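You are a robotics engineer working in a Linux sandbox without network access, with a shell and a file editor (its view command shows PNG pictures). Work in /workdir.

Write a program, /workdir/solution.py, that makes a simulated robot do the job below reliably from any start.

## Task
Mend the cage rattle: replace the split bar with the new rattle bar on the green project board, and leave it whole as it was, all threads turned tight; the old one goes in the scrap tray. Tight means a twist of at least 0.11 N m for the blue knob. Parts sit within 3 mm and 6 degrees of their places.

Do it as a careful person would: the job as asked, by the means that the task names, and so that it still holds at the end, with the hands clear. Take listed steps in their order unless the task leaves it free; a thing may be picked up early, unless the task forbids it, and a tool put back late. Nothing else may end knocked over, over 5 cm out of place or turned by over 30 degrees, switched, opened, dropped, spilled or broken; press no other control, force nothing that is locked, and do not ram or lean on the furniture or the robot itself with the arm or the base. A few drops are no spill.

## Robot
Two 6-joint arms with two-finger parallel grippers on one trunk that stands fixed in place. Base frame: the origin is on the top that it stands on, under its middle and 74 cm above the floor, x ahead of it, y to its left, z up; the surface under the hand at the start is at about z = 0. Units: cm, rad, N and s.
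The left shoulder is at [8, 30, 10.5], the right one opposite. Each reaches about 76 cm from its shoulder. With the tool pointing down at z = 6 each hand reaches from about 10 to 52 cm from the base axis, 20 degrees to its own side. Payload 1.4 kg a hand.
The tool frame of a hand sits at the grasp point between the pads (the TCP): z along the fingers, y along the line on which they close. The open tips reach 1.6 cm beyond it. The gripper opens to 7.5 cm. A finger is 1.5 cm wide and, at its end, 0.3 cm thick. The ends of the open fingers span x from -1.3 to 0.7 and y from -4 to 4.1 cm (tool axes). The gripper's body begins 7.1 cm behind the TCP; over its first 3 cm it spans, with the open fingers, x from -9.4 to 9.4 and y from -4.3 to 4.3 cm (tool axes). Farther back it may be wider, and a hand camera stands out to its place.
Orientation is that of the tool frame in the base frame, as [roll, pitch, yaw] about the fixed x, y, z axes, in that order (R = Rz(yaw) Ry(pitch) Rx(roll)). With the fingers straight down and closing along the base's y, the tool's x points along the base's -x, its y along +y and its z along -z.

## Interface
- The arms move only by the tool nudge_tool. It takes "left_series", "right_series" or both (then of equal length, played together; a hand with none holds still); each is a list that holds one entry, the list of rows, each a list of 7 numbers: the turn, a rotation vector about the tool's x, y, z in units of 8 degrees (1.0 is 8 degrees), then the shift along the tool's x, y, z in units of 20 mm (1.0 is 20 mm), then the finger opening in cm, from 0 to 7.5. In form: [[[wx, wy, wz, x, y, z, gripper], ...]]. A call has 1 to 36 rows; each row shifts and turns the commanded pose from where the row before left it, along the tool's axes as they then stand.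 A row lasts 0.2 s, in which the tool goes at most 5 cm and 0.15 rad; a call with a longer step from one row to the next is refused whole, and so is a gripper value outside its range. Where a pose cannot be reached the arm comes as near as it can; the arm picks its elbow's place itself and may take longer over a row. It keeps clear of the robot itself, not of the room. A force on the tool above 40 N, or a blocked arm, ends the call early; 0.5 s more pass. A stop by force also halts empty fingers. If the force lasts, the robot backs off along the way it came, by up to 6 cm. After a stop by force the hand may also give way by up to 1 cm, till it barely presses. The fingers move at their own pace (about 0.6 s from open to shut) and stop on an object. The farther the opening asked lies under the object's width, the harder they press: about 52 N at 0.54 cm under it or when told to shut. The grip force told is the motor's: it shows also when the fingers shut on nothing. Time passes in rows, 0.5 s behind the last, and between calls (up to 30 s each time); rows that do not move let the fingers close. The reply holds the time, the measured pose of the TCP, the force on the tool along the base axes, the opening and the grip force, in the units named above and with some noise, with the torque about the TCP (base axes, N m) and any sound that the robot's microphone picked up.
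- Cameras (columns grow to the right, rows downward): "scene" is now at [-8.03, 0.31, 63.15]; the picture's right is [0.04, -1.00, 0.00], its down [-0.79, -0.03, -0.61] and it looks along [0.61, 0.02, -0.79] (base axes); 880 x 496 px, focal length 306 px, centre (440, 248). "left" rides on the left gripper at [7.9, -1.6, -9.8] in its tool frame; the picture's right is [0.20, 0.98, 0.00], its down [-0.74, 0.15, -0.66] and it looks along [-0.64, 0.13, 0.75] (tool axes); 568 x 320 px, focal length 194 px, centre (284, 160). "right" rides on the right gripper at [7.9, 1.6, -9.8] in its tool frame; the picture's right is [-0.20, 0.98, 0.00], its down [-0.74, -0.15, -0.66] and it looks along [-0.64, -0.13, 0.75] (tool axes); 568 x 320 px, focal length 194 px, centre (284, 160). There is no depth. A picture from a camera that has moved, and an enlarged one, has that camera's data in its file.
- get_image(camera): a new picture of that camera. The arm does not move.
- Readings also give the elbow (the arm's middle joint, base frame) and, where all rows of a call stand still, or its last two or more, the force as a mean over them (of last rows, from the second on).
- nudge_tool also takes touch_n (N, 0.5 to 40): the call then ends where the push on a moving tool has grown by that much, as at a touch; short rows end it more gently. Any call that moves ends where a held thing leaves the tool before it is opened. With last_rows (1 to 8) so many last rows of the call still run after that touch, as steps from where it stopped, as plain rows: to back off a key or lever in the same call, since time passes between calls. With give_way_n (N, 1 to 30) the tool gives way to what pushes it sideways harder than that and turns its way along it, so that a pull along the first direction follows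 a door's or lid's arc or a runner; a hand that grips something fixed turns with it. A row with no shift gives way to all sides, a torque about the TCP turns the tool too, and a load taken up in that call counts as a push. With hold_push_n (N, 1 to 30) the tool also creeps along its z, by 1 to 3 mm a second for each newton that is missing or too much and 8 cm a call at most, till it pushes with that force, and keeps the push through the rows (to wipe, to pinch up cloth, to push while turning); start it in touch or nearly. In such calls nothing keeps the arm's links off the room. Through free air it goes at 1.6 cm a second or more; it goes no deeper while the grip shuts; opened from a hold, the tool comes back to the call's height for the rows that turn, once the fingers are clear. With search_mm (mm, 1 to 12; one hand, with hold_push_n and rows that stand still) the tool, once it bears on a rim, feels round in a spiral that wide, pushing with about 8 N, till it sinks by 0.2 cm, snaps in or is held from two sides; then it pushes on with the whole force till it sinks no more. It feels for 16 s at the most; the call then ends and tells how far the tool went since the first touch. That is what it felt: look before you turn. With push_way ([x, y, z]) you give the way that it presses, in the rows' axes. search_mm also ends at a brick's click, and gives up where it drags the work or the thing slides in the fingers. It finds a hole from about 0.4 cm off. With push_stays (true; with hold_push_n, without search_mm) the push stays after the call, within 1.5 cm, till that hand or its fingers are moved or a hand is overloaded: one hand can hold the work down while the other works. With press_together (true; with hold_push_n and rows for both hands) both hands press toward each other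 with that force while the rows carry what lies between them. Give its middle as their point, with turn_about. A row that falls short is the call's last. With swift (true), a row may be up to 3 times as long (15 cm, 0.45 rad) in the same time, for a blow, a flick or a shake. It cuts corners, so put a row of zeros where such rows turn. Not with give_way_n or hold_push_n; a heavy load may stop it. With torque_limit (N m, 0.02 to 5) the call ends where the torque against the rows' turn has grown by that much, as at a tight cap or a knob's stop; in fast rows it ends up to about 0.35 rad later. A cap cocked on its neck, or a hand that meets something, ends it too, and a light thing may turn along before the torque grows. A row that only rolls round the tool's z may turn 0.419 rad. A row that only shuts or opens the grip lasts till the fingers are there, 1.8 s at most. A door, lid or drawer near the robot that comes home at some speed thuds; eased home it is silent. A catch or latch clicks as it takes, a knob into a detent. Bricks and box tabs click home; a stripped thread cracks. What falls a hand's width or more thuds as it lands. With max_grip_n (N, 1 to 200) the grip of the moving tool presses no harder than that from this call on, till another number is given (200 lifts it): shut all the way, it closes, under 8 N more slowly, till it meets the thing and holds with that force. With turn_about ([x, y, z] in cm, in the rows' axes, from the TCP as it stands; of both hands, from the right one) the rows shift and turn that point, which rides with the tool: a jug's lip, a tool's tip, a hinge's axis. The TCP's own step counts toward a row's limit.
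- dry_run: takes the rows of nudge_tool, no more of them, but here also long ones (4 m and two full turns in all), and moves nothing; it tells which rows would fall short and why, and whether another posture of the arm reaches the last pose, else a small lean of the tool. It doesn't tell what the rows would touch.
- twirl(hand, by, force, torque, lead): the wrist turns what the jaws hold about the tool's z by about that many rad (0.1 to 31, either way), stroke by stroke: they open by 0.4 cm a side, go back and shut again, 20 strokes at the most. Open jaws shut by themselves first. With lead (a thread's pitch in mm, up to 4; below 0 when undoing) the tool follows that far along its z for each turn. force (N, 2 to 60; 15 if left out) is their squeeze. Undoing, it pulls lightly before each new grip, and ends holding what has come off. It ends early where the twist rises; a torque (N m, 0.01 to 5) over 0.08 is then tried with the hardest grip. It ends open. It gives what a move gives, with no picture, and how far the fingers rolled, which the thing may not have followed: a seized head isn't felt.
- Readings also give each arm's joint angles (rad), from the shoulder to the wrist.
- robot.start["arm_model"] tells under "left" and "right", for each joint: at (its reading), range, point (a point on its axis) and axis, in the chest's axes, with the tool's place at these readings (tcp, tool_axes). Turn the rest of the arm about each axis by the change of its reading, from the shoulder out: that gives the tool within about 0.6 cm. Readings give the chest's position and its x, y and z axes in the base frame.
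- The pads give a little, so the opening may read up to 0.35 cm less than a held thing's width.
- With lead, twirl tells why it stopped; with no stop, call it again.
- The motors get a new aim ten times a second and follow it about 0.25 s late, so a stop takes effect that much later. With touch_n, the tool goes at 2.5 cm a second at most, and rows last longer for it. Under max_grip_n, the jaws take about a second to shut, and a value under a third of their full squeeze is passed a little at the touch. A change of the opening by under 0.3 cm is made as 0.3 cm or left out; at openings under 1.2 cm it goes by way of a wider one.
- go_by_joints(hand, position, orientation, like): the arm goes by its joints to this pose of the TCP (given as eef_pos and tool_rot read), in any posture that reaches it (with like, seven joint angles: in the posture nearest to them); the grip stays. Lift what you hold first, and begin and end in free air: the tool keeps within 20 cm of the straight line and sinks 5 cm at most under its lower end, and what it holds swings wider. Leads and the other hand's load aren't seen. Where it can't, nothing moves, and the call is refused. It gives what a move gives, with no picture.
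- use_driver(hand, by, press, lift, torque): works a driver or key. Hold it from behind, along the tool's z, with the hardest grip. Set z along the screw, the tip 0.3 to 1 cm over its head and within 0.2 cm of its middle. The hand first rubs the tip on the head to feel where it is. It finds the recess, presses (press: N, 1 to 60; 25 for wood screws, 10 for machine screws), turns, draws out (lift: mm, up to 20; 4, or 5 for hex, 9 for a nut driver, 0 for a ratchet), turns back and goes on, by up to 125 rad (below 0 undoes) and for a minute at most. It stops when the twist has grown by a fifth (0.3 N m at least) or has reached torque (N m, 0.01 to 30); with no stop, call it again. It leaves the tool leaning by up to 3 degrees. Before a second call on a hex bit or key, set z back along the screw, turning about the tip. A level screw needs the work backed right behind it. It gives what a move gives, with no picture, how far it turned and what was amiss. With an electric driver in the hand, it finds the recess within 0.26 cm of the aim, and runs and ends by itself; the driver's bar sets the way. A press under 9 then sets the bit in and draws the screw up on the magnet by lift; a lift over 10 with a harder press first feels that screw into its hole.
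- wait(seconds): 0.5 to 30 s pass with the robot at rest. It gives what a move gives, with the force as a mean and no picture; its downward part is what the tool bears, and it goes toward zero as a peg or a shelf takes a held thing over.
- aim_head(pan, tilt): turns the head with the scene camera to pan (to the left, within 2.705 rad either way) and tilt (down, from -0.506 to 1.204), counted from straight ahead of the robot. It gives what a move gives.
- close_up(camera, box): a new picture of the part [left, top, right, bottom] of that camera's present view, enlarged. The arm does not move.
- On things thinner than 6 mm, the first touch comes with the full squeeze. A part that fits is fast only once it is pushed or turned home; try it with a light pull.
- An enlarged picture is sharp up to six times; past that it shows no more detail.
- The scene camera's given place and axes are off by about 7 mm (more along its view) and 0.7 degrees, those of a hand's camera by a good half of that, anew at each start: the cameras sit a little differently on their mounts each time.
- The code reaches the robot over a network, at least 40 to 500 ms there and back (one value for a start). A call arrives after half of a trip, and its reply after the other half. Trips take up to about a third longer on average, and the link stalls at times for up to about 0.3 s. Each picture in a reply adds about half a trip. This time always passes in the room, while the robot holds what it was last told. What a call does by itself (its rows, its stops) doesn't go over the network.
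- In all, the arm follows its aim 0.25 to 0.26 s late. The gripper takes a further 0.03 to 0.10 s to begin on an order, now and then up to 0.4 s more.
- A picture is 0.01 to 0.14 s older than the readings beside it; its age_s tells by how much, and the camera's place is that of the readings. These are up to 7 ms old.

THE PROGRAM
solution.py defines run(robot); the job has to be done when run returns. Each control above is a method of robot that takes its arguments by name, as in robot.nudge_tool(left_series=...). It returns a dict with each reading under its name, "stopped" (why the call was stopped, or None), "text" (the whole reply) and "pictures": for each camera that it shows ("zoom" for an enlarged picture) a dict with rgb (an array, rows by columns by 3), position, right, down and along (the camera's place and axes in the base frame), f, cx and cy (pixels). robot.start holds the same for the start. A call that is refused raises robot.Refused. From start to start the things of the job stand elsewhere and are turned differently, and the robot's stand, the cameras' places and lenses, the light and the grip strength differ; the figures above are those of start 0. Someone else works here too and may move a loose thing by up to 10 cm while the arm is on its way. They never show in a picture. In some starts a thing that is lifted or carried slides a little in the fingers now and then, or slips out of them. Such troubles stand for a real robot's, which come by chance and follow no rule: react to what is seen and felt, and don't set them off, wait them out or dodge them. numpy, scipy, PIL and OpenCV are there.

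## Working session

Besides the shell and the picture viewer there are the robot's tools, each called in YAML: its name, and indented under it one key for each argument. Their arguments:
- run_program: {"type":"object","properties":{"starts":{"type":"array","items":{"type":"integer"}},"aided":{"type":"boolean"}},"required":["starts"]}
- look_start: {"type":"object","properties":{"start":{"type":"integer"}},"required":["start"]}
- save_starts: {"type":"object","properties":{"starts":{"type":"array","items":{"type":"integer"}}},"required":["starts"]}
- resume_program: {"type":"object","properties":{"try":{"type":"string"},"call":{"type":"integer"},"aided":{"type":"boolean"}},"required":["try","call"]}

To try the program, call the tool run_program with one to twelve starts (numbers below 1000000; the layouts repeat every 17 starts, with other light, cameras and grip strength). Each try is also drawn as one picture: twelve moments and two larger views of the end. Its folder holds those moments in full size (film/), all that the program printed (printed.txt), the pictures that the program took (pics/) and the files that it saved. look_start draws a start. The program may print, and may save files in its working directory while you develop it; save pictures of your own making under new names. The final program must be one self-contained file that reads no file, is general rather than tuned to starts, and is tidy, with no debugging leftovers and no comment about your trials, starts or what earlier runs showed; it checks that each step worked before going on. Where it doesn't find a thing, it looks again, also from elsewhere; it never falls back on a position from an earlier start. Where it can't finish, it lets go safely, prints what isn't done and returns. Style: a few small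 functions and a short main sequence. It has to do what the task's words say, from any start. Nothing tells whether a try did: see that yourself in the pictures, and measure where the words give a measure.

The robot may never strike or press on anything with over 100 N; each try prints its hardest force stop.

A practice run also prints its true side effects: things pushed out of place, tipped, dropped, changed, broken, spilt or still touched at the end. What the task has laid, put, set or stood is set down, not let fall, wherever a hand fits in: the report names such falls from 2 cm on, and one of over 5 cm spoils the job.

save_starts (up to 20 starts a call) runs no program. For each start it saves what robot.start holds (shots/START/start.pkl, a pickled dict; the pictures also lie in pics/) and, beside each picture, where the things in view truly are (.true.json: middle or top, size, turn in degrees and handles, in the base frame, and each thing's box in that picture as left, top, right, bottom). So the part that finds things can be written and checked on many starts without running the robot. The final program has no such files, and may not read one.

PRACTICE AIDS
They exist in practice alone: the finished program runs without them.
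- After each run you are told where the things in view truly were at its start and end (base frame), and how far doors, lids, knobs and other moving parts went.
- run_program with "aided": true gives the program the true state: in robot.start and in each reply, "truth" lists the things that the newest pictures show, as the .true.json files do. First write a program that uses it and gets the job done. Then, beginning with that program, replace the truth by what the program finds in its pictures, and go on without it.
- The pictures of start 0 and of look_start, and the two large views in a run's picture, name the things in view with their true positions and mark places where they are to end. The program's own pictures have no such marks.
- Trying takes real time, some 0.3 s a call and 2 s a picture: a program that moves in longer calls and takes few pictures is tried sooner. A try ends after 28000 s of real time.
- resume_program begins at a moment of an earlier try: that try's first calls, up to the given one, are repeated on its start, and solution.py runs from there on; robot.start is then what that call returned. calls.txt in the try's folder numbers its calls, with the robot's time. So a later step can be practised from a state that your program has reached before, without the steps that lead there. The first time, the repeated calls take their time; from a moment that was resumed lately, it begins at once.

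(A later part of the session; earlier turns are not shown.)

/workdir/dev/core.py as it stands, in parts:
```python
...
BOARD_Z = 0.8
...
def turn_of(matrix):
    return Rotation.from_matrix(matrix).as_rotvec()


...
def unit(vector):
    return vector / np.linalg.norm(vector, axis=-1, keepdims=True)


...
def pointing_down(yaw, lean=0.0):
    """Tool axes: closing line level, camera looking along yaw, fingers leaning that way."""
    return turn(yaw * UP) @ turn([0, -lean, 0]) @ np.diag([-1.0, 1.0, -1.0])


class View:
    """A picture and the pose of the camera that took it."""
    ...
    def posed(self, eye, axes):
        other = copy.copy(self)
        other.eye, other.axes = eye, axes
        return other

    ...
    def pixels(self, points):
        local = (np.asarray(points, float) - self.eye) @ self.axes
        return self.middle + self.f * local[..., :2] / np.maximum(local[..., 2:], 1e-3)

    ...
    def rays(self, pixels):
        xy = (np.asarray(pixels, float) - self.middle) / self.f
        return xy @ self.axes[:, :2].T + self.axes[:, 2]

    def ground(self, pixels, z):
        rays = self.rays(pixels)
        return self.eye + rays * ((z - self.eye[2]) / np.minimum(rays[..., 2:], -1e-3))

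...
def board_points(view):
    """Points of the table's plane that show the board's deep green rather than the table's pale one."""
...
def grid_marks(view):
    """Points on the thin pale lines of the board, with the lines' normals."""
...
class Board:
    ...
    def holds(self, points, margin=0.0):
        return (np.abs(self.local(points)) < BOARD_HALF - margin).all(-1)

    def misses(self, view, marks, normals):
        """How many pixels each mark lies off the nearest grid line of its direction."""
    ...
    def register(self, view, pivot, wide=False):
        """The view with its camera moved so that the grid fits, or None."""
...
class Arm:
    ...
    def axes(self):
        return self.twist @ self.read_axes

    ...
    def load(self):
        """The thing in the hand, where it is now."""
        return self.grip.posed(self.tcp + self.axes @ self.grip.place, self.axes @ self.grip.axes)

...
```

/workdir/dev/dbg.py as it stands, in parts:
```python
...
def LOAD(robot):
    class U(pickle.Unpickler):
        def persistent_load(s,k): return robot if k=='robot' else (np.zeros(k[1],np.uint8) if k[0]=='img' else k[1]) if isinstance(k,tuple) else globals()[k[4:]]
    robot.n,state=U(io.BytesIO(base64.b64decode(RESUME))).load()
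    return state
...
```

```bash
cd /workdir; cat dev/job.py; cat dev/dbg.py; cat dev/off.py
```

```text
# ---------------------------------------------------------------- handling

# For each kind of thing: where on it the pads close, how far beyond the TCP, the opening, its width and the squeeze.
GRASPS = {"knob": (1.05, 0.95, 4.4, 2.65, 40), "top": (2.2, 1.1, 4.6, 3.0, 30), "bar": (6.3, 0.6, 2.4, 0.95, 25)}
IN_HAND = (0.3, 0.3, 0.3, 0.06, 0.06, 0.06)


def grasp_options(arm, thing, hover, leans=(0.15, 0.3, 0.45, 0.6)):
    height, depth = GRASPS[thing.name][:2]
    options = []
    for swing in np.arange(-1.65, 1.66, 0.15):
        for lean in leans:
            tcp, axes = pinching(thing.point(height * UP), depth, arm.facing(thing.place) + swing, lean)
            options.append((0.1 * abs(swing) + 0.3 * abs(lean - leans[1]), [(tcp + hover * UP, axes), (tcp, axes)]))
    return options


def shut_on(arm, thing):
    width, squeeze = GRASPS[thing.name][3:]
    arm.fingers(0, max_grip_n=squeeze)
    if abs(arm.width - width) > 0.4:
        arm.fingers(GRASPS[thing.name][2])
        raise Trouble(f"the {arm.hand} hand did not get hold of the {thing.name}")


def take(bench, arm, key, plan):
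    """Shuts the hand on a standing thing, in the pose that plan picks."""
    height, depth, arm.opening = GRASPS[bench.thing(key).name][:3]
    axes = bench.approach(arm, key, plan)[-1][1]
    for above in (1.3, 0.0):
        pinch = bench.thing(key).point(height * UP)
        arm.go([(pinch - depth * axes[:, 2] + above * UP, axes)], step=1.0)
        bench.refresh(key, bench.look(arm), (0.3, 0.3, 0, 0, 0, 0))
        pads = arm.tcp + depth * arm.axes[:, 2]
        arm.nudge(pads, bench.thing(key).point(height * UP) + above * UP, 0.1 + 0.1 * above)
    shut_on(arm, bench.thing(key))
    arm.hold(bench.forget(key))


def check_load(bench, arm, views, freedom=IN_HAND):
    """Measures how the thing sits in the hand."""
    if arm.width < 0.5:
        raise Trouble(f"the {arm.grip.name} has slipped out of the {arm.hand} hand")
    before = arm.load
    thing, share = fit(before, views, freedom, bench.others())
    LOG('  load', thing.name, thing.place, 'd', thing.place - before.place, 'axis', np.degrees(thing.axes[:2, 2]), 'share %.2f' % share)
    if share > 0.3:
        arm.hold(thing)
    return share > 0.3


def upright(arm, place):
    """The pose that has the load standing upright at this place."""
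    axis = np.cross(arm.load.axes[:, 2], UP)
    axes = turn(axis) @ arm.axes
    return place - axes @ arm.grip.place, axes


def let_go(arm, rise):
    thing, arm.grip = arm.load, None
    arm.fingers(GRASPS[thing.name][2])
    arm.go([(arm.tcp + rise * UP, arm.axes)], step=1.0)
    return thing


def park(bench, arm, distance):
    """Sets the load down on a free spot of the board, about that far from the rattle."""
    load, cylinders, options = arm.load, bench.obstacles(arm), []
    radius, yaw = load.cylinders[0][2], bearing(arm.axes[:, 1]) - np.pi / 2
    for spot in patch(bench.board.centre, BOARD_HALF[1], 2.0):
        if bench.board.holds(spot, radius + 0.7) and clearance(np.array([spot + UP]), cylinders) > radius + 3:
            for swing in np.arange(-1.5, 1.51, 0.5):
                axes = turn((arm.facing(spot) + swing - yaw) * UP) @ upright(arm, spot)[1]
                cost = 0.05 * abs(flat(spot - bench.foot.place) - distance) + 0.02 * flat(spot - arm.base) + 0.05 * abs(swing)
                options.append((cost, [(spot - axes @ arm.grip.place, axes)]))
    tcp, axes = bench.choose(arm, options, GRASPS[load.name][2] + 1.5)[0]
    bench.travel(arm, tcp + 1.0 * UP, axes)
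    check_load(bench, arm, bench.look(arm))
    arm.go([upright(arm, at(arm.load.place, BOARD_Z + 0.5))], step=1.0)
    arm.slide(at(arm.load.place, BOARD_Z - 0.1), stride=0.2, force=4)
    thing = let_go(arm, 3.0)
    bench.note(thing.name, thing.posed(at(thing.place, BOARD_Z), turn(bearing(thing.axes[:, 0]) * UP)))
    if not bench.refresh(thing.name, bench.look(arm)):
        bench.find(thing.name)


# ---------------------------------------------------------------- the steps

def survey(bench):
    for arm in (bench.left, bench.right):
        for yaw in (0.6, 0.2, 1.0):
            side = np.sign(arm.base[1])
            arm.go([(arm.base + [27, side, 15], pointing_down(yaw * side))])
            if arm.find_fingers():
                break
        else:
            raise Trouble(f"the {arm.hand} camera does not see its fingers")
    bench.find_board()
    bench.find("rattle", bench.rattle())
    bench.find("tray", TRAY)
    bench.find("new bar", SPARE_BAR)


def hold_foot(bench):
    """The right hand's shut fingers bear on the rim of the foot, between two bars."""
    arm = bench.right

    def plan():
        options = []
        for socket in SOCKETS:
            inward = bearing(bench.foot.axes @ socket)
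            tip = bench.foot.place - 3.0 * heading(inward) + (FOOT_TOP + 0.8) * UP
            for slant, lean, roll in itertools.product((0, -0.3, 0.3), (0.72, 0.6), (1, -1)):
                axes = pointing_down(inward + slant, lean) @ turn(roll * np.pi / 2 * UP)
                cost = 0.3 * abs(wrap(inward + slant - 1.25)) + 0.3 * abs(slant) - lean
                options.append((cost + 0.05 * (axes[2, 1] < 0), [(tip - back * axes[:, 2], axes) for back in (7, 4, 1.6)]))
        return bench.choose(arm, options, 0.0)

    arm.opening = 0.0
    _, near, there = bench.approach(arm, "rattle", plan)
    arm.go([near])
    bench.look(arm)
    arm.settle(*there, within=0.1)
    arm.go([(there[0] - 0.9 * UP, there[1])], step=0.3)
    if not arm.press(-20 * UP, 1.6):
        raise Trouble("the right hand finds no hold on the foot")


def knob_arc(bench):
    """The widest stroke round the knob that the left hand can make, as poses counterclockwise from the knob's place."""
    place, (height, depth, opening) = bench.thing("knob").place, GRASPS["knob"][:3]
    options = [(-half + 0.7 * lean + 0.1 * abs(middle),
                [pinching(place + height * UP, depth, bench.left.facing(place) + middle + yaw, lean)
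                 for yaw in np.linspace(-half, half, 5)])
               for half in (1.05, 0.9, 0.7, 0.5) for lean in (0.2, 0.3, 0.4, 0.5, 0.6) for middle in (0, -0.3, 0.3)]
    return [(tcp - place, axes) for tcp, axes in bench.choose(bench.left, options, opening, "knob")]


def round_knob(bench, arc):
    return [(bench.thing("knob").place + offset, axes) for offset, axes in arc]


def watch_knob(bench):
    """How high the knob stands over its seat."""
    for _ in range(2):
        views = bench.look(bench.left, bench.right)
        if bench.refresh("rattle", views) and bench.refresh("knob", views, (0, 0, 0.3, 0, 0, 0), 0.5):
            return bench.mounted["knob"].place[2] - KNOB_SEAT
    raise Trouble("the knob is not on the rattle")


def stroke(bench, arc, **options):
    """Grips the knob and turns it through the arc; tells why the turn stopped early, if it did."""
    arm, poses = bench.left, round_knob(bench, arc)
    arm.nudge(arm.tcp, poses[0][0], 0.25, tries=2)
    shut_on(arm, KNOB)
    arm.hold(bench.thing("knob"))
    return arm.follow(poses[1:], rest=1, **options)


def stroke_back(bench, arc):
    arm = bench.left
    arm.grip = None
    arm.fingers(GRASPS["knob"][2])
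    arm.go([pose for pose in round_knob(bench, arc)[::-1]
            if np.trace(pose[1].T @ arc[0][1]) > np.trace(arm.axes.T @ arc[0][1]) + 0.02 or pose[1] is arc[0][1]])


def knob_is_free(bench):
    """Pulls lightly on the gripped knob and looks whether a gap opens between it and the top."""
    arm, start = bench.left, bench.left.load.place
    arm.slide(start + 0.45 * UP, stride=0.25, force=5)
    views = bench.look(arm, bench.right)
    knob, _ = fit(arm.load, views, (0.4, 0.4, 0.4, 0.06, 0.06, 0), [bench.rattle("knob")])
    top, _ = fit(bench.thing("top"), views, (0.4, 0.4, 0.3, 0.06, 0.06, 0), [bench.rattle("knob", "top"), knob])
    gap = (knob.place - top.place) @ top.axes[:, 2] - (KNOB_SEAT - TOP_SEAT)
    LOG('GAP', round(gap, 2), knob.place, top.place, np.degrees(top.axes[:2, 2]), arm.load.place)
    if gap > 0.8:
        bench.forget("knob")
        arm.hold(knob)
        return True
    arm.slide(at(arm.load.place, start[2]), force=8)
    return False


def sweep_of(arc):
    return abs(wrap(bearing(arc[-1][1][:, 1]) - bearing(arc[0][1][:, 1])))


def reach_knob(bench, sense):
    """Brings the open left hand round the knob; gives the arc of a stroke, counterclockwise if sense is 1."""
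    def plan():
        arc[:] = knob_arc(bench)[::sense]
        tcp, axes = round_knob(bench, arc)[0]
        return [(tcp + 3.5 * UP, axes), (tcp, axes)]

    arc, bench.left.opening = [], GRASPS["knob"][2]
    bench.left.go(bench.approach(bench.left, "knob", plan)[1:], step=1.0)
    bench.look(bench.left)
    return arc


def unscrew(bench):
    """Turns the knob off the post; the left hand is left holding it."""
    arc = reach_knob(bench, 1)
    for _ in range(int(70 / sweep_of(arc))):
        rise = watch_knob(bench)
        LOG('RISE', _, round(rise, 3))
        if stroke(bench, arc):
            break
        if rise > 0.48 and knob_is_free(bench):
            bench.left.slide(bench.left.load.place + 0.5 * UP, stride=0.5)
            return
        stroke_back(bench, arc)
    raise Trouble("the knob does not come loose")


def lift_off(bench, arm, key, height, leans=(0.15, 0.3, 0.45, 0.6)):
    """Takes a thing and draws it straight up by height."""
    thing = bench.thing(key)
    take(bench, arm, key, lambda: bench.choose(arm, grasp_options(arm, bench.thing(key), 3.5, leans), GRASPS[thing.name][2], key))
    if not arm.slide(arm.load.place + height * UP, stride=0.5):
        raise Trouble(f"the {thing.name} does not come off")


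def release_foot(bench):
    arm = bench.right
    arm.go([(arm.tcp + 1.6 * UP, arm.axes), (arm.tcp + 1.6 * UP - 7 * arm.axes[:, 2], arm.axes)], step=1.0)


def watch(bench, arm, point, yaws):
    """Puts the hand where its camera looks at the point along one of these headings."""
    arm.opening = 7.5
    options = [(abs(slant) + 0.1 * abs(wrap(yaw - arm.facing(point))) + 0.02 * back,
                [(at(point, 13) - back * heading(yaw + slant), pointing_down(yaw + slant, 0.7))])
               for yaw in yaws for slant in np.arange(-0.9, 0.91, 0.15) for back in (15, 19)]
    bench.travel(arm, *bench.choose(arm, options, arm.opening)[0])


def spot_split_bar(bench):
    """The socket of the one bar that is not plain orange all along."""
    tones = [[] for _ in SOCKETS]
    for swing in (0.0, 0.6, -0.6):
        watch(bench, bench.right, bench.foot.place, [bench.right.facing(bench.foot.place) + 0.9 + swing])
        views = bench.look(bench.right)
        views = [bench.right.close_up(view, bench.foot.place + 4 * UP, 13 * view.scale(bench.foot.place)) for view in views]
        views.append(bench.scene(bench.foot.place + 4 * UP, 17))
        if not bench.refresh("rattle", views):
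            bench.find("rattle")
            continue
        for view in views:
            inset = 0.25 * view.scale(bench.foot.place)
            seen = [sample(tone(view, "orange"), view.pixels(points) - inset * normals)
                    for key in range(len(SOCKETS)) for _, points, normals in bench.thing(key).outline(view, bench.others(key))]
            for values, new in zip(tones, seen):
                values += list(new / np.nanmedian(np.concatenate(seen)))
        dull = np.array([np.sum(np.array(values) < 0.75) / max(len(values), 40) for values in tones])
        LOG('DULL', dull, [len(t) for t in tones])
        if dull.max() > 2 * np.sort(dull)[-2] + 0.1:
            return int(np.argmax(dull))
    raise Trouble("the split bar cannot be told from the others")


def outward(bench, key):
    return unit(at(bench.foot.axes @ SOCKETS[key], 0))


def lay_in_tray(bench, arm):
    """Rests the bar's lower end in the tray and lets it swing down between the loosened fingers."""
    height, depth, opening = GRASPS["bar"][:3]

    def plan():
        tray, options = bench.thing("tray").place, []
        for swing, lean in itertools.product(np.arange(-1.2, 1.3, 0.3), (0.1, 0.25, 0.4, 0.55)):
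            yaw = arm.facing(tray) + swing
            axes, end = pointing_down(yaw, lean), at(tray - 4 * heading(yaw), TRAY_FLOOR + 0.25)
            slope = np.arccos((axes @ arm.grip.axes)[2, 2])
            arc = [(end + (height - 0.1) * (np.sin(angle) * heading(yaw) + np.cos(angle) * UP) - depth * axes[:, 2], axes)
                   for angle in np.linspace(slope, 1.39, 6)[1:]]
            first = end - axes @ arm.grip.place
            options.append((lean + 0.1 * abs(swing), [(first + 3 * UP, axes), (first, axes)] + arc))
        return bench.choose(arm, options, opening, "tray")

    _, first, *arc = bench.approach(arm, "tray", plan)
    arm.go([(first[0] + 0.6 * UP, first[1])], step=1.0)
    arm.slide(arm.load.place + first[0] - arm.tcp, force=3)
    T(bench.robot, 'touch', ('split bar', 'scrap tray'))
    arm.fingers(0, max_grip_n=5)
    arm.go(arc, step=0.6)
    T(bench.robot, 'laid', ('split bar', 'scrap tray'))
    let_go(arm, 7.0)


def scrap(bench, key):
    arm = bench.right
    lift_off(bench, arm, key, 1.7, leans=(0.6, 0.75, 0.45, 0.3, 0.15))
    T(bench.robot, 'pulled')
    bench.travel(arm, arm.tcp + 3.5 * outward(bench, key), arm.axes, margin=0.5)
    lay_in_tray(bench, arm)


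def placing_options(bench, arm, seat, yaws, hover):
    """Poses that have the load upright on a seat of the rattle, at these turns against the foot."""
    options = []
    for yaw in yaws:
        axes = bench.foot.axes @ turn(yaw * UP) @ arm.grip.axes.T
        tcp = bench.foot.point(seat) - axes @ arm.grip.place
        swing = wrap(bearing(axes[:, 1]) - np.pi / 2 - arm.facing(tcp))
        options += [(0.1 * abs(swing), [(tcp + hover * UP, axes), (tcp, axes)])] * int(abs(swing) < 1.9)
    return options


def aim_load(bench, arm, seat, above):
    """Brings the load upright over a seat of the rattle, by what both hands' cameras show."""
    views = bench.look(arm, bench.right if arm is bench.left else bench.left)
    if not bench.refresh("rattle", views):
        raise Trouble("the rattle is not where it was")
    if not check_load(bench, arm, views):
        raise Trouble(f"the {arm.grip.name} is not to be seen in the hand")
    goal = bench.foot.point(seat) + above * UP
    if arm.load.tilt > 0.02 or np.linalg.norm(goal - arm.load.place) > 1:
        arm.go([upright(arm, goal)], step=1.0)
    arm.nudge(arm.load.place, goal, 0.07, tries=5)


def goes_home(bench, arm, seat):
    """Lowers the load till it bears on something; True if it is then on its seat."""
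    arm.slide(bench.foot.point(seat) - 0.15 * UP, stride=0.25, force=6)
    check_load(bench, arm, bench.look(arm, bench.right if arm is bench.left else bench.left))
    LOG('HOME', arm.load.place - bench.foot.point(seat)); T(bench.robot, 'home')
    return np.linalg.norm(arm.load.place - bench.foot.point(seat)) < 0.4


def seat_bar(bench, arm, key):
    """Stands the bar that the hand holds in a socket of the foot."""
    arm.grip, seat = BAR.posed(arm.grip.place, arm.grip.axes), SOCKETS[key]
    options = placing_options(bench, arm, seat, np.arange(0, 6.28, 0.1), 2.0)
    tcp, axes = bench.choose(arm, options, GRASPS["bar"][2])[0]
    bench.travel(arm, tcp + 3.5 * outward(bench, key), axes)
    for _ in range(4):
        aim_load(bench, arm, seat, 2.0)
        aim_load(bench, arm, seat, 1.35)
        T(bench.robot, 'hover')
        if goes_home(bench, arm, seat):
            bench.mounted[key] = SEATED_BAR.posed(seat)
            let_go(arm, 3.5)
            return
        arm.slide(at(arm.load.place, bench.foot.point(seat)[2] + 2.0))
    raise Trouble("the bar does not go into its socket")


def fit_new_bar(bench, key):
    across = bearing(outward(bench, key)) + np.pi / 2
    watch(bench, bench.right, bench.foot.point(SOCKETS[key]), [across, across + np.pi])
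    lift_off(bench, bench.left, "new bar", 2.3, leans=(0.15, 0.3, 0.4))
    T(bench.robot, 'lifted')
    seat_bar(bench, bench.left, key)


def run(robot):
    robot = Counting(robot)
    if RESUME:
        bench = LOAD(robot); BENCH.append(bench)
    else:
        bench = Bench(robot); BENCH.append(bench)
        survey(bench)
        hold_foot(bench)
        unscrew(bench)
        park(bench, bench.left, 18)
        lift_off(bench, bench.left, "top", 4.0)
        park(bench, bench.left, 11); T(robot, 'top parked')
        SAVE(robot, 'open', bench)
    bench.rest(bench.left)
    release_foot(bench)
    key = spot_split_bar(bench)
    scrap(bench, key); T(robot, 'scrapped')
    SAVE(robot, 'scrapped', bench)
    fit_new_bar(bench, key); T(robot, 'new bar')
    SAVE(robot, 'newbar', bench)

np.set_printoptions(precision=2, suppress=True, linewidth=250)
def LOG(*a):
    with open('log.txt','a') as f: print(*a,file=f)
def TRACE(s,options):
    r=s.reply
    extra=[l[:400] for l in r['text'].split('\n') if not l.startswith(('left_','right_','chest','head','t:')) and 'joints allow' not in l]
    A=s.axes
    LOG(s.hand[0],'t',r.get('t'),'p',s.tcp,'yaw %.0f'%np.degrees(bearing(A[:,1])-np.pi/2),'z',A[:2,2],'F',s.reading('contact_force'),'M',s.reading('moment'),'w',s.width,s.reading('finger_force'),{k:v for k,v in options.items() if k!='push_way'} or '',r['stopped'] or '',extra or '')
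def TRUTH(robot,tag=''):
    r=robot.get_image(camera='scene')
    out={}
    for t in r.get('truth',[]):
        if t['name'] in('pink t-shirt','rattle scrap','green project board'): continue
        out.setdefault(t['name'],[]).append(t)
    LOG('TRUTH',tag,'; '.join(f"{t['name'].replace('rattle ','')} {t['centre']} y{t['yaw']:.0f} t{t['tilt']}" for v in out.values() for t in v))
    return out
import pickle, base64, io
RESUME=None
class Counting:
    def __init__(s,robot,n=0):
        s._r=robot;s.n=n;s.start=robot.start;s.Refused=robot.Refused
    def __getattr__(s,k):
        f=getattr(s._r,k)
        def g(**kw):
            s.n+=1
            return f(**kw)
        return g
def SAVE(robot,name,state):
    class P(pickle.Pickler):
        def persistent_id(s,o):
            if o is robot: return 'robot'
            if isinstance(o,type) and globals().get(o.__name__) is o: return 'cls:'+o.__name__
            if isinstance(o,np.ndarray) and o.ndim==3 and o.dtype==np.uint8: return ('img',o.shape)
            if o is FOOT: return 'cls:FOOT'
            if isinstance(o,dict) and 'pictures' in o and o['pictures']: return ('dict',{k:v for k,v in o.items() if k!='pictures'})
    with open(f'ck_{name}.pkl','wb') as f: P(f).dump((robot.n,state))
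    LOG('CHECKPOINT',name,robot.n)
def LOAD(robot):
    class U(pickle.Unpickler):
        def persistent_load(s,k): return robot if k=='robot' else (np.zeros(k[1],np.uint8) if k[0]=='img' else k[1]) if isinstance(k,tuple) else globals()[k[4:]]
    robot.n,state=U(io.BytesIO(base64.b64decode(RESUME))).load()
    return state
def T(robot,tag='',names=None):
    r=robot.get_image(camera='scene')
    ts=[t for t in r.get('truth',[]) if names is None and t['name'] not in('pink t-shirt','rattle scrap','green project board') or names and t['name'] in names]
    b=[t for t in r.get('truth',[]) if t['name']=='green project board']
    off=BENCH[0].board.centre-at(b[0]['centre'],0.8) if b and BENCH else 0
    LOG('TRUTH',tag,'; '.join(f"{t['name'].replace('rattle ','')} {np.array(t['centre'])+off} y{t['yaw']:.0f} t{t['tilt']}" for t in ts))
    return {t['name']:t for t in ts}
BENCH=[]
import pickle,sys
sys.path.insert(0,'/workdir/dev')
exec(open('/workdir/dev/core.py').read())
exec(open('/workdir/dev/see.py').read())
def LOG(*a): pass
np.set_printoptions(precision=2,suppress=True,linewidth=200)
class Fake:
    def __init__(s,n=0): s.start=pickle.load(open(f'/workdir/shots/{n}/start.pkl','rb'))
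def sideways(yaw,sg,pitch=0.):
    z=heading(yaw)*np.cos(pitch)-UP*np.sin(pitch);y=sg*(UP*np.cos(pitch)+heading(yaw)*np.sin(pitch))
    return np.c_[np.cross(y,z),y,z]
def mk(d):
    v=View.__new__(View);v.__dict__.update(d);v.tones={};return v
def cast(view,cyls):
    h,w=view.rgb.shape[:2]
    d=view.rays(np.dstack(np.meshgrid(np.arange(w)+.5,np.arange(h)+.5)));o=view.eye
    best=np.full((h,w),1e9);lab=np.zeros((h,w),int)
    for (x,y,r,z0,z1,l) in cyls:
        oc=o[:2]-[x,y];a=(d[...,:2]**2).sum(-1);b=d[...,:2]@oc;disc=b*b-a*(oc@oc-r*r)
        s=np.sqrt(np.maximum(disc,0));t0=(-b-s)/a;t1=(-b+s)/a
        ta=(z0-o[2])/d[...,2];tb=(z1-o[2])/d[...,2]
        lo=np.maximum(t0,np.minimum(ta,tb));hi=np.minimum(t1,np.maximum(ta,tb))
        hit=(disc>0)&(lo<hi)&(lo>0)&(lo<best);best[hit]=lo[hit];lab[hit]=l
    return lab

def draw(v,things,centre,size=420,span=16.):
    s=size/(span*v.scale(centre));m=v.pixels(centre)
    M=np.array([[s,0,size/2-s*(m[0]-0.5)],[0,s,size/2-s*(m[1]-0.5)]])
    im=cv2.warpAffine(v.rgb,M,(size,size),flags=cv2.INTER_CUBIC)
    for t in things:
        for col,pts,nr in t.outline(v,[o for o in things if o is not t]):
            for p in (v.pixels(pts)-m)*s+size/2: cv2.circle(im,(int(round(p[0])),int(round(p[1]))),1,(255,0,255),-1)
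    return im
def sheet(ims,cols,out='/tmp/a.png'):
    while len(ims)%cols: ims.append(np.zeros_like(ims[0]))
    cv2.imwrite(out,np.vstack([np.hstack(ims[i:i+cols]) for i in range(0,len(ims),cols)])[...,::-1])
```

```bash
cd /workdir; ls runs | tail; echo; tail -n 25 runs/029_start4/log.txt | cut -c1-330; echo; tail -n 12 runs/029_start3/log.txt | cut -c1-700; echo; tail -n 12 runs/029_start2/log.txt | cut -c1-600; grep CHECKPOINT runs/029*/log.txt
```

```text
023_start9
024_start2
025_start2
025_start3
026_start2
027_start2
028_start2
029_start2
029_start3
029_start4

  register [0.39 0.92 0.63] [-1.39  4.63 -0.83] 2019 0.39
travel left [33.09  9.6  11.24] [33.01 31.99 15.  ] 11.2
l t 379.8 p [32.92 32.1  15.08] yaw 21 z [ 0.08 -0.02] F [-4.  -0.1 -1.6] M [ 0.03 -0.03 -0.01] w 2.35 0.0   
      lag [ 5.52  2.93  0.    0.06  4.93 -4.48 13.78] miss [-0.09  0.11  0.08]
find new bar 0 [33.03  9.47  0.8 ] 0.4 1.0
choose left new bar (3.75, 0.63, np.float64(0.0)) [(array([32.89,  9.58, 11.17]), -37, np.float64(0.3)), (array([32.89,  9.58,  7.67]), -37, np.float64(0.3))]
travel left [32.92 32.1  15.08] [32.89  9.58 11.17] 11.2
l t 383.4 p [33.03  9.57 11.45] yaw -38 z [ 0.22 -0.2 ] F [-3.2  1.9 -0.7] M [-0.04  0.11 -0.01] w 2.35 0.1   
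      lag [  2.61   3.42   0.     6.79 -16.46   9.09  -5.39] miss [ 0.14 -0.01  0.28]
  register [0.45 0.98 0.63] [-1.38  4.7  -0.77] 2042 0.4
  register [0.45 0.98 0.63] [-1.38  4.7  -0.77] 2042 0.4
travel left [33.03  9.57 11.45] [33.01 31.99 15.  ] 11.5
l t 387.4 p [32.94 31.9  15.08] yaw 21 z [ 0.08 -0.02] F [-3.7  0.4 -2.3] M [ 0.04 -0.02 -0.02] w 2.35 0.0   
      lag [-1.4   2.81  0.    0.18  4.94 -4.91 10.89] miss [-0.07 -0.09  0.08]
find new bar 0 [33.03  9.47  0.8 ] 0.5 1.0
choose left new bar (3.75, 0.63, np.float64(0.0)) [(array([32.89,  9.58, 11.17]), -37, np.float64(0.3)), (array([32.89,  9.58,  7.67]), -37, np.float64(0.3))]
travel left [32.94 31.9  15.08] [32.89  9.58 11.17] 11.2
l t 390.9 p [33.11  9.45 11.19] yaw -38 z [ 0.22 -0.2 ] F [-2.7  1.9 -1.2] M [-0.03  0.07  0.03] w 2.35 0.0   
      lag [ 0.14 -0.64 -0.    0.72 -4.39  6.22 -7.68] miss [ 0.22 -0.13  0.02]
  register [0.44 0.99 0.59] [-1.49  4.61 -0.77] 1999 0.39
  register [0.44 0.99 0.59] [-1.49  4.61 -0.77] 1999 0.39
travel left [33.11  9.45 11.19] [33.01 31.99 15.  ] 11.2
l t 395.0 p [32.88 31.93 15.23] yaw 21 z [ 0.07 -0.02] F [-3.5 -0.7 -2.2] M [ 0.07 -0.02  0.  ] w 2.35 0.0   
      lag [-1.03  2.25  0.    6.75 -3.46 -6.36 11.19] miss [-0.13 -0.06  0.23]
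find new bar 0 [33.03  9.47  0.8 ] 0.6 0.99

  register [ 0.   -0.01  0.  ] [-0.03 -0.    0.01] 1320 0.89
  register [0.62 0.39 0.85] [ 1.25 -1.78  0.09] 1528 0.95
  refresh rattle [28.16  2.23  0.8 ] d [-0.01  0.02  0.  ] yaw 72.1 tilt 0.0 share 0.79
  refresh knob [28.16  2.23 10.  ] d [ 0.  0. -0.] yaw 72.1 tilt 0.0 share 0.90
RISE 0 -0.003
      nudge [0.01 0.1  0.12]
l t 35.6 p [28.2   2.23 11.88] yaw -111 z [-0.08 -0.19] F [ 2.7 -2.2  0.3] M [ 0.05  0.04 -0.07] w 2.52 36.0 {'max_grip_n': 40}  
l t 40.6 p [27.87  1.7  11.91] yaw 9 z [0.19 0.01] F [-4.3  1.9 -0.4] M [-0.08 -0.1  -0.06] w 2.52 36.4   
      lag [-3.99  1.93 -0.   -5.53 25.48 30.    7.37] miss [-0.1  -0.49 -0.07]
l t 41.5 p [28.02  2.26 12.02] yaw 9 z [0.19 0.03] F [-3.4  3.1 -2.8] M [-0.04  0.01 -0.03] w 4.44 0.1   
l t 44.7 p [27.89  2.14 11.88] yaw -54 z [ 0.12 -0.17] F [ 1.9 -2.2  1.9] M [0.07 0.   0.05] w 4.44 0.0   ['left hand out of reach, approached as far as the arm can: row 12 (row 12: the arm would meet the other arm; short by 0.0 cm and 0.087 rad)']
      lag [0. 0. 0. 0. 0. 0. 0.] miss [-0.34 -0.26 -0.1 ]

travel left [36.61  2.66 14.52] [45.08 10.51  5.09] 15.6
l t 339.7 p [45.08 10.74  5.19] yaw -113 z [-0.13 -0.27] F [-5.9  2.  -1.3] M [ 0.   -0.03  0.04] w 3.07 31.0   
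      lag [ 5.08  2.91 -0.    1.6   0.06  6.77  0.97] miss [-0.01  0.23  0.11]
  register [-0.12 -0.18  0.36] [-0.17  0.99 -0.67] 1344 0.95
  load top [44.87 10.84  2.79] d [0.14 0.41 0.64] axis [-5.3  -0.99] share 0.49
l t 341.5 p [45.47 11.1   4.35] yaw -114 z [-0.22 -0.29] F [-5.8  2.3  0.3] M [ 0.07 -0.11  0.04] w 3.07 31.0   
      lag [  2.81   4.79   0.     4.33  10.76 -23.32  -5.92] miss [0.35 0.32 0.21]
      slide [ 0.    0.   -0.81]
l t 342.6 p [45.38 10.98  4.25] yaw -114 z [-0.23 -0.3 ] F [ 3.6 -0.6  5.1] M [ 0.06 -0.18  0.06] w 3.06 30.7   
l t 343.7 p [45.25 10.99  4.1 ] yaw -114 z [-0.23 -0.3 ] F [ 6.  -1.9  4. ] M [ 0.08 -0.12  0.03] w 4.56 0.0   
l t 345.2 p [45.1  11.09  6.09] yaw -114 z [-0.23 -0.3 ] F [-5.1  1.5 -1.1] M [ 0.06 -0.06  0.  ] w 4.56 0.1   ['left hand out of reach, approached as far as the arm can: row 4 (row 4: joint 4 at its end (1 is at the shoulder); short by 1.1 cm and 0.0 rad)']
      lag [0. 0. 0. 0. 0. 0. 0.] miss [-0.15  0.1  -1.01]
runs/029_start4/log.txt:CHECKPOINT open 193
runs/029_start4/log.txt:CHECKPOINT scrapped 225
```

```bash
cd /workdir; ls runs/029_start4/pics | tail -n 12; ls runs/029_start2/pics | tail -n 6; grep -n -E "choose|travel|load|TRUTH|slide" runs/029_start2/log.txt | tail -n 30 | cut -c1-300; grep -E "choose" runs/029_start3/log.txt | cut -c1-500
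```

```text
267_left.json
267_left.png
270_zoom.json
270_zoom.png
272_left.json
272_left.png
274_zoom.json
274_zoom.png
276_left.json
276_left.png
278_zoom.json
278_zoom.png
208_left.json
208_left.png
210_left.json
210_left.png
222_left.json
222_left.png
270:      slide [0.  0.  0.4]
272:      slide [ 0.   -0.03  0.3 ]
277:      slide [ 0.    0.   -0.02]
292:      slide [0.   0.   0.45]
294:      slide [0.04 0.   0.16]
296:      slide [0.02 0.03 0.04]
300:      slide [0.  0.  0.5]
302:      slide [ 0.01 -0.05  0.02]
303:choose left None (4.82, 0.72, np.float64(0.56)) [(array([26.99, 18.32,  2.49]), -87, np.float64(0.21))]
304:travel left [36.4   3.01 13.45] [26.99 18.32  3.49] 14.0
308:  load knob [26.91 17.89  1.91] d [-0.02 -0.05 -0.11] axis [0.68 0.15] share 1.00
311:      slide [ 0.    0.   -0.54]
313:      slide [-0.01  0.05 -0.34]
315:      slide [ 0.05  0.04 -0.21]
317:      slide [ 0.02 -0.02 -0.06]
323:choose left top (0.54, 0.33, np.float64(0.03)) [(array([36.64,  2.77, 14.05]), -59, np.float64(0.3)), (array([36.64,  2.77, 10.55]), -59, np.float64(0.3))]
324:travel left [26.62 18.22  5.53] [36.64  2.77 14.05] 13.2
340:      slide [0. 0. 4.]
342:      slide [-0.08  0.02  3.5 ]
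344:      slide [-0.02  0.05  3.04]
346:      slide [-0.06  0.01  2.56]
348:      slide [-0.01  0.01  2.14]
350:      slide [-0.05  0.02  1.43]
352:      slide [-0.07 -0.01  0.89]
354:      slide [0.   0.   0.33]
356:      slide [-0.02 -0.03  0.01]
357:choose left None (2.09, 0.23, np.float64(0.97)) [(array([45.08, 10.51,  4.09]), -113, np.float64(0.28))]
358:travel left [36.61  2.66 14.52] [45.08 10.51  5.09] 15.6
362:  load top [44.87 10.84  2.79] d [0.14 0.41 0.64] axis [-5.3  -0.99] share 0.49
365:      slide [ 0.    0.   -0.81]
choose right None (0.56, 0.65, np.float64(-0.72)) [(array([25.77, -5.02,  8.26]), -18, np.float64(0.72)), (array([26.38, -3.14,  6.01]), -18, np.float64(0.72)), (array([26.88, -1.64,  4.2 ]), -18, np.float64(0.72))]
choose left knob (0.6, 0.28, -0.91) [(array([28.19,  2.4 , 11.98]), -112, np.float64(0.2)), (array([28.09,  2.41, 11.98]), -82, np.float64(0.2)), (array([28.  ,  2.37, 11.98]), -51, np.float64(0.2)), (array([27.94,  2.3 , 11.98]), -21, np.float64(0.2)), (array([27.93,  2.2 , 11.98]), 9, np.float64(0.2))]
```

```bash
cd /workdir; cat dev/mont.py; python3 dev/mont.py /tmp/a.png 2 700 runs/029_start4/pics/276_left.png runs/029_start2/pics/222_left.png
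```

```text
import sys,cv2,numpy as np
out=sys.argv[1];cols=int(sys.argv[2]);w=int(sys.argv[3])
ims=[]
for f in sys.argv[4:]:
    im=cv2.imread(f);im=cv2.resize(im,(w,int(w*320/568)),interpolation=cv2.INTER_AREA)
    cv2.putText(im,f.split('/')[-1][:-4],(3,14),0,0.45,(0,255,255),1);ims.append(im)
while len(ims)%cols: ims.append(np.zeros_like(ims[0]))
cv2.imwrite(out,np.vstack([np.hstack(ims[i:i+cols]) for i in range(0,len(ims),cols)]))
```

View /tmp/a.png

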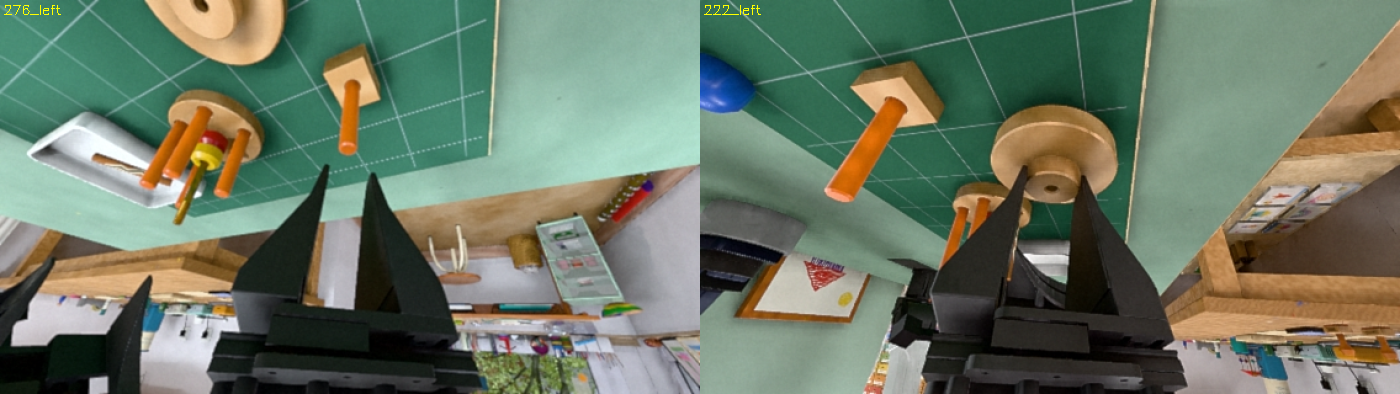

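```bash
cd /workdir; cat > dev/off2.py <<'EOF'
import pickle,sys,json,base64,io
sys.path.insert(0,'/workdir/dev')
exec(open('/workdir/dev/off.py').read())
for f in ('bench','dbg','job'): exec(open(f'/workdir/dev/{f}.py').read())
VERB=[False]
def LOG(*a):
    if VERB[0]: print(*a)
class FakeR:
    def __init__(s,n=0): s.start=pickle.load(open(f'/workdir/shots/{n}/start.pkl','rb'))
def ck(path,n=0):
    global RESUME
    RESUME=base64.b64encode(open('/workdir/runs/'+path,'rb').read())
    return LOAD(FakeR(n))
def pic(path):
    d=json.load(open('/workdir/runs/'+path+'.json'))
    d['rgb']=cv2.imread('/workdir/runs/'+path+'.png')[...,::-1].copy()
    return d
EOF
cat runs/029_start4/pics/276_left.json; cat > /tmp/t.py <<'EOF'
exec(open('/workdir/dev/off2.py').read())
b=ck('029_start4/ck_scrapped.pkl',4)
VERB[0]=True
d=pic('029_start4/pics/276_left')
v=View(d); 
t=b.board.register(v,np.array([33,9.5,11.2]),wide=True)
marks,normals=grid_marks(v)
g=v.pixels(board_points(v))
im=cv2.resize(v.rgb,None,fx=2,fy=2)
for p in g: cv2.circle(im,(int(p[0]*2),int(p[1]*2)),1,(0,0,255),-1)
for p in marks: cv2.circle(im,(int(p[0]*2),int(p[1]*2)),1,(255,0,255),-1)
cv2.imwrite('/tmp/a.png',im[...,::-1])
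EOF
python3 /tmp/t.py
```

```text
{"position": [24.68, 14.28, 16.96], "right": [0.4233, 0.9048, -0.0465], "down": [0.4486, -0.1647, 0.8784], "along": [0.7871, -0.3927, -0.4756], "f": 194.4, "cx": 284.0, "cy": 160.0, "age_s": 0.02}  register [-0.74 -0.14 -0.39] [ 0.75  2.39 -0.2 ] 1999 0.87
```

View /tmp/a.png

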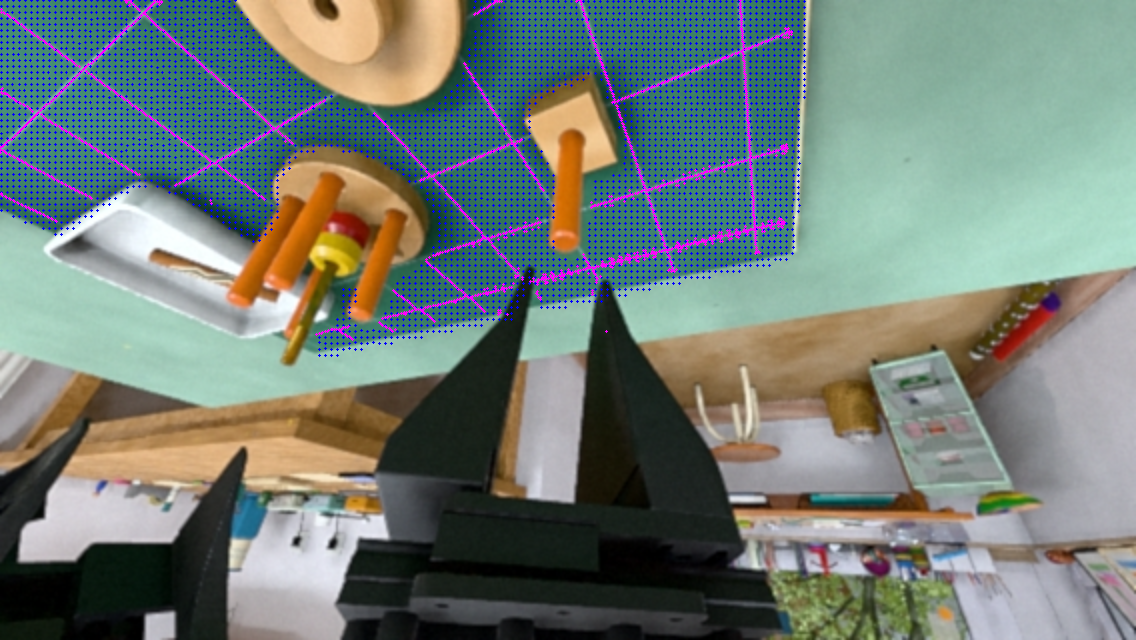

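```bash
cd /workdir; cat > /tmp/t.py <<'EOF'
exec(open('/workdir/dev/off2.py').read())
b=ck('029_start4/ck_scrapped.pkl',4)
VERB[0]=True
a=b.left
print(a.shift,np.degrees(turn_of(a.twist)),a.mount)
d=pic('029_start4/pics/276_left')
v=View(d); tcp=np.array([33.11,9.45,11.19]); raw=tcp-a.shift
ax=pointing_down(np.radians(-38),0.3)
v2=v.posed(tcp+a.twist@(v.eye-raw)+ax@a.mount,a.twist@v.axes)
t=b.board.register(v2,tcp,wide=True)
t1=b.board.register(v,raw,wide=True)
print(t1.eye-v2.eye,np.degrees(turn_of(t1.axes@v2.axes.T)))
EOF
python3 /tmp/t.py; grep -h register runs/029_start*/log.txt | awk '{print $NF}' | sort | uniq -c | head -20;  grep -h register runs/029_start*/log.txt | sed 's/[][]/ /g' | awk '{r=sqrt($5*$5+$6*$6+$7*$7); if (r>2.5) print}' | head -40
```

```text
[-1.31  0.09  0.48] [ 0.96  3.17 -1.43] [ 0.41  0.06 -0.2 ]
  register [0.45 0.96 0.59] [-1.49  4.61 -0.77] 1999 0.39
  register [-0.76 -0.14 -0.45] [ 0.75  2.39 -0.2 ] 1999 0.87
[ 0.05 -0.76 -0.43] [-0.19 -0.79  1.23]
      4 0.39
      4 0.4
      1 0.63
      1 0.81
      1 0.84
      1 0.85
      1 0.86
      2 0.87
      2 0.88
      4 0.89
      3 0.9
     17 0.91
     15 0.92
     10 0.93
     11 0.94
     18 0.95
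     12 0.96
     23 0.97
      1 0.98
  register  -1.07 -0.01 -0.32    3.34 -1.84 -1.24  1288 0.87
  register   0.31 -0.84 -1.5    -3.47  2.72  1.7   1478 0.95
  register  -0.66 -0.68  0.42    0.82  0.06 -2.77  1397 0.95
  register  -0.61 -0.2  -0.54   2.25 1.83 0.16  1049 0.91
  register  0.41 0.99 0.6    -1.42  4.62 -0.82  2061 0.4
  register  0.41 0.99 0.6    -1.42  4.62 -0.82  2061 0.4
  register  0.39 0.92 0.63   -1.39  4.63 -0.83  2019 0.39
  register  0.39 0.92 0.63   -1.39  4.63 -0.83  2019 0.39
  register  0.45 0.98 0.63   -1.38  4.7  -0.77  2042 0.4
  register  0.45 0.98 0.63   -1.38  4.7  -0.77  2042 0.4
  register  0.44 0.99 0.59   -1.49  4.61 -0.77  1999 0.39
  register  0.44 0.99 0.59   -1.49  4.61 -0.77  1999 0.39
```

```bash
cd /workdir; cat >> /tmp/t.py <<'EOF'
view=v2;pivot=tcp;self=b.board
marks,normals=grid_marks(view)
scale = np.array([1, 1, 1, 0.05, 0.05, 0.05])
few = slice(None, None, max(1, len(marks) // 400))
print(np.percentile(np.abs(self.misses(view,marks,normals)),[10,30,50,70,90]))
green = view.pixels(board_points(view))
def merit(change):
    moved = view.moved(change, pivot)
    spill = np.sum(~self.holds(moved.ground(green, BOARD_Z), -0.7)) / max(len(green), 1)
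    return np.mean(np.abs(self.misses(moved, marks, normals)) < 1) , spill
for sh in ([0,0,0],[1.7,0,0],[0,-1.7,0],[-1.7,0,0]):
  change = prior = np.r_[sh, 0, 0, 0.0]
  for width in (8.0, 3.0, 1.0):
    r = least_squares(
        lambda x: np.r_[self.misses(view.moved(x, pivot), marks[few], normals[few]), (x - prior) / scale],
        change, loss="cauchy", f_scale=width, x_scale=scale, max_nfev=10)
    change=r.x
    print(width,change[:3],np.degrees(change[3:]),r.cost,r.nfev,r.status,merit(change))
EOF
python3 /tmp/t.py
```

```text
[-1.31  0.09  0.48] [ 0.96  3.17 -1.43] [ 0.41  0.06 -0.2 ]
  register [0.45 0.96 0.59] [-1.49  4.61 -0.77] 1999 0.39
  register [-0.76 -0.14 -0.45] [ 0.75  2.39 -0.2 ] 1999 0.87
[ 0.05 -0.76 -0.43] [-0.19 -0.79  1.23]
[ 1.31  2.93  5.29  9.89 14.37]
8.0 [0.39 1.04 0.48] [-1.87  4.06 -0.3 ] 3724.658232671871 8 2 (np.float64(0.45822911455727866), np.float64(0.038622129436325675))
3.0 [0.48 0.98 0.41] [-1.9   4.32 -0.55] 1420.1886695817707 8 2 (np.float64(0.5017508754377189), np.float64(0.03507306889352818))
1.0 [0.47 0.93 0.41] [-1.85  4.33 -0.72] 370.21339976287516 10 0 (np.float64(0.5277638819409705), np.float64(0.03361169102296451))
8.0 [0.39 1.04 0.47] [-1.87  4.06 -0.3 ] 3725.422738781156 8 2 (np.float64(0.45822911455727866), np.float64(0.038622129436325675))
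3.0 [0.48 0.98 0.41] [-1.91  4.32 -0.55] 1420.7644521908826 8 2 (np.float64(0.503751875937969), np.float64(0.03507306889352818))
1.0 [0.48 0.93 0.41] [-1.86  4.34 -0.72] 370.5706441455599 10 0 (np.float64(0.5267633816908455), np.float64(0.03361169102296451))
8.0 [0.39 1.04 0.48] [-1.87  4.06 -0.3 ] 3727.6651865020476 9 2 (np.float64(0.4577288644322161), np.float64(0.038622129436325675))
3.0 [0.48 0.98 0.41] [-1.9   4.32 -0.55] 1422.3753561173266 8 2 (np.float64(0.5017508754377189), np.float64(0.03507306889352818))
1.0 [0.47 0.93 0.41] [-1.85  4.33 -0.72] 370.93675904744543 10 0 (np.float64(0.527263631815908), np.float64(0.03361169102296451))
8.0 [0.39 1.04 0.48] [-1.87  4.06 -0.3 ] 3726.699238130069 10 0 (np.float64(0.4577288644322161), np.float64(0.038622129436325675))
3.0 [0.48 0.98 0.41] [-1.9   4.32 -0.55] 1421.9810204741182 8 2 (np.float64(0.5012506253126563), np.float64(0.03507306889352818))
1.0 [0.47 0.93 0.41] [-1.85  4.33 -0.72] 370.9846011700644 10 0 (np.float64(0.5277638819409705), np.float64(0.03361169102296451))
```

```bash
cd /workdir; cat > /tmp/t.py <<'EOF'
exec(open('/workdir/dev/off2.py').read())
import glob,time
from multiprocessing import Pool
b=ck('029_start4/ck_scrapped.pkl',4)
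b2=ck('028_start2/ck_open.pkl',2)
cases=[]
for run,bb in (('029_start4',b),('029_start2',b2)):
    fs=sorted(glob.glob(f'/workdir/runs/{run}/pics/*_left.png')+glob.glob(f'/workdir/runs/{run}/pics/*_right.png'))
    last={}
    for f in fs:
        d=pic(f[len('/workdir/runs/'):-4]); k=f[-8:]
        p=np.array(d['position'])
        if k in last and np.linalg.norm(last[k]-p)<2.5: continue
        last[k]=p; cases.append((f,d,bb.board))
print(len(cases))
scale = np.array([1, 1, 1, 0.05, 0.05, 0.05])
def settleA(self,view,pivot,marks,normals,seed):
    few = slice(None, None, max(1, len(marks) // 400))
    change = prior = seed
    for width in (8.0, 3.0, 1.0):
        change = least_squares(lambda x: np.r_[self.misses(view.moved(x, pivot), marks[few], normals[few]), (x - prior) / scale],change, loss="cauchy", f_scale=width, x_scale=scale, max_nfev=10).x
    return change
def settleB(self,view,pivot,marks,normals,seed,shares=(0.4,0.7,1.0),widths=(8.0,3.0,1.0),pw=1.0):
    order=np.argsort(unit(view.rays(marks))[:,2])
    change = prior = seed
    for width,share in zip(widths,shares):
        few=order[:int(share*len(order)):max(1,len(order)//500)]
        change = least_squares(lambda x: np.r_[self.misses(view.moved(x, pivot), marks[few], normals[few]), pw*(x - prior) / scale],change, loss="cauchy", f_scale=width, x_scale=scale, max_nfev=10).x
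    return change
def one(c):
    f,d,board=c
    v=View(d); pivot=v.eye+v.axes@np.array([0,4,12.])
    t=board.register(v,pivot,wide=True)
    if t is None: return None
    marks,normals=grid_marks(v)
    rng=np.random.default_rng(1);out=[]
    for k in range(10):
        e=np.r_[rng.normal(0,0.5,3),rng.normal(0,0.03,3)]
        w=t.moved(e,pivot)
        row=[]
        for s in (settleA,settleB,lambda *a:settleB(*a,shares=(0.5,0.75,1.0),pw=4),lambda *a:settleB(*a,shares=(0.5,0.5,0.75,1.0),widths=(8,3,2,1),pw=2)):
            r=w.moved(s(board,w,pivot,marks,normals,np.zeros(6)),pivot)
            row.append(np.linalg.norm(r.eye-t.eye)<0.25)
        out.append(row)
    return np.mean(out,0)
with Pool(8) as p: res=p.map(one,cases)
for c,r in zip(cases,res):
    if r is None or r.min()<0.9: print(c[0][-28:],r)
print(np.mean([r for r in res if r is not None],0))
EOF
nproc; OMP_NUM_THREADS=1 python3 /tmp/t.py
```

```text
2
45
029_start4/pics/002_left.png [1.  0.9 0.7 1. ]
29_start4/pics/005_right.png [1.  1.  0.8 1. ]
29_start2/pics/000_right.png [1. 0. 1. 1.]
29_start2/pics/005_right.png [1.  1.  0.7 1. ]
[1.   0.98 0.98 1.  ]
```

```bash
cd /workdir; cat > /tmp/t.py <<'EOF'
exec(open('/workdir/dev/off2.py').read())
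for p,n in (('029_start4/ck_open.pkl',4),('029_start4/ck_scrapped.pkl',4),('028_start2/ck_open.pkl',2)):
    b=ck(p,n)
    for a in (b.left,b.right): print(p,a.hand,np.linalg.svd(a.twist)[1]-1, np.abs(a.twist@a.twist.T-np.eye(3)).max())
EOF
python3 /tmp/t.py
```

```text
029_start4/ck_open.pkl left [-0.05 -0.11 -0.2 ] 0.26485268214896984
029_start4/ck_open.pkl right [-0. -0. -0.] 0.00017052287048180403
029_start4/ck_scrapped.pkl left [-0.05 -0.11 -0.2 ] 0.26485268214896984
029_start4/ck_scrapped.pkl right [-0.01 -0.01 -0.02] 0.04058256577011965
028_start2/ck_open.pkl left [-0.01 -0.02 -0.04] 0.0648216245016171
028_start2/ck_open.pkl right [0. 0. 0.] 0.00019390170003741325
```

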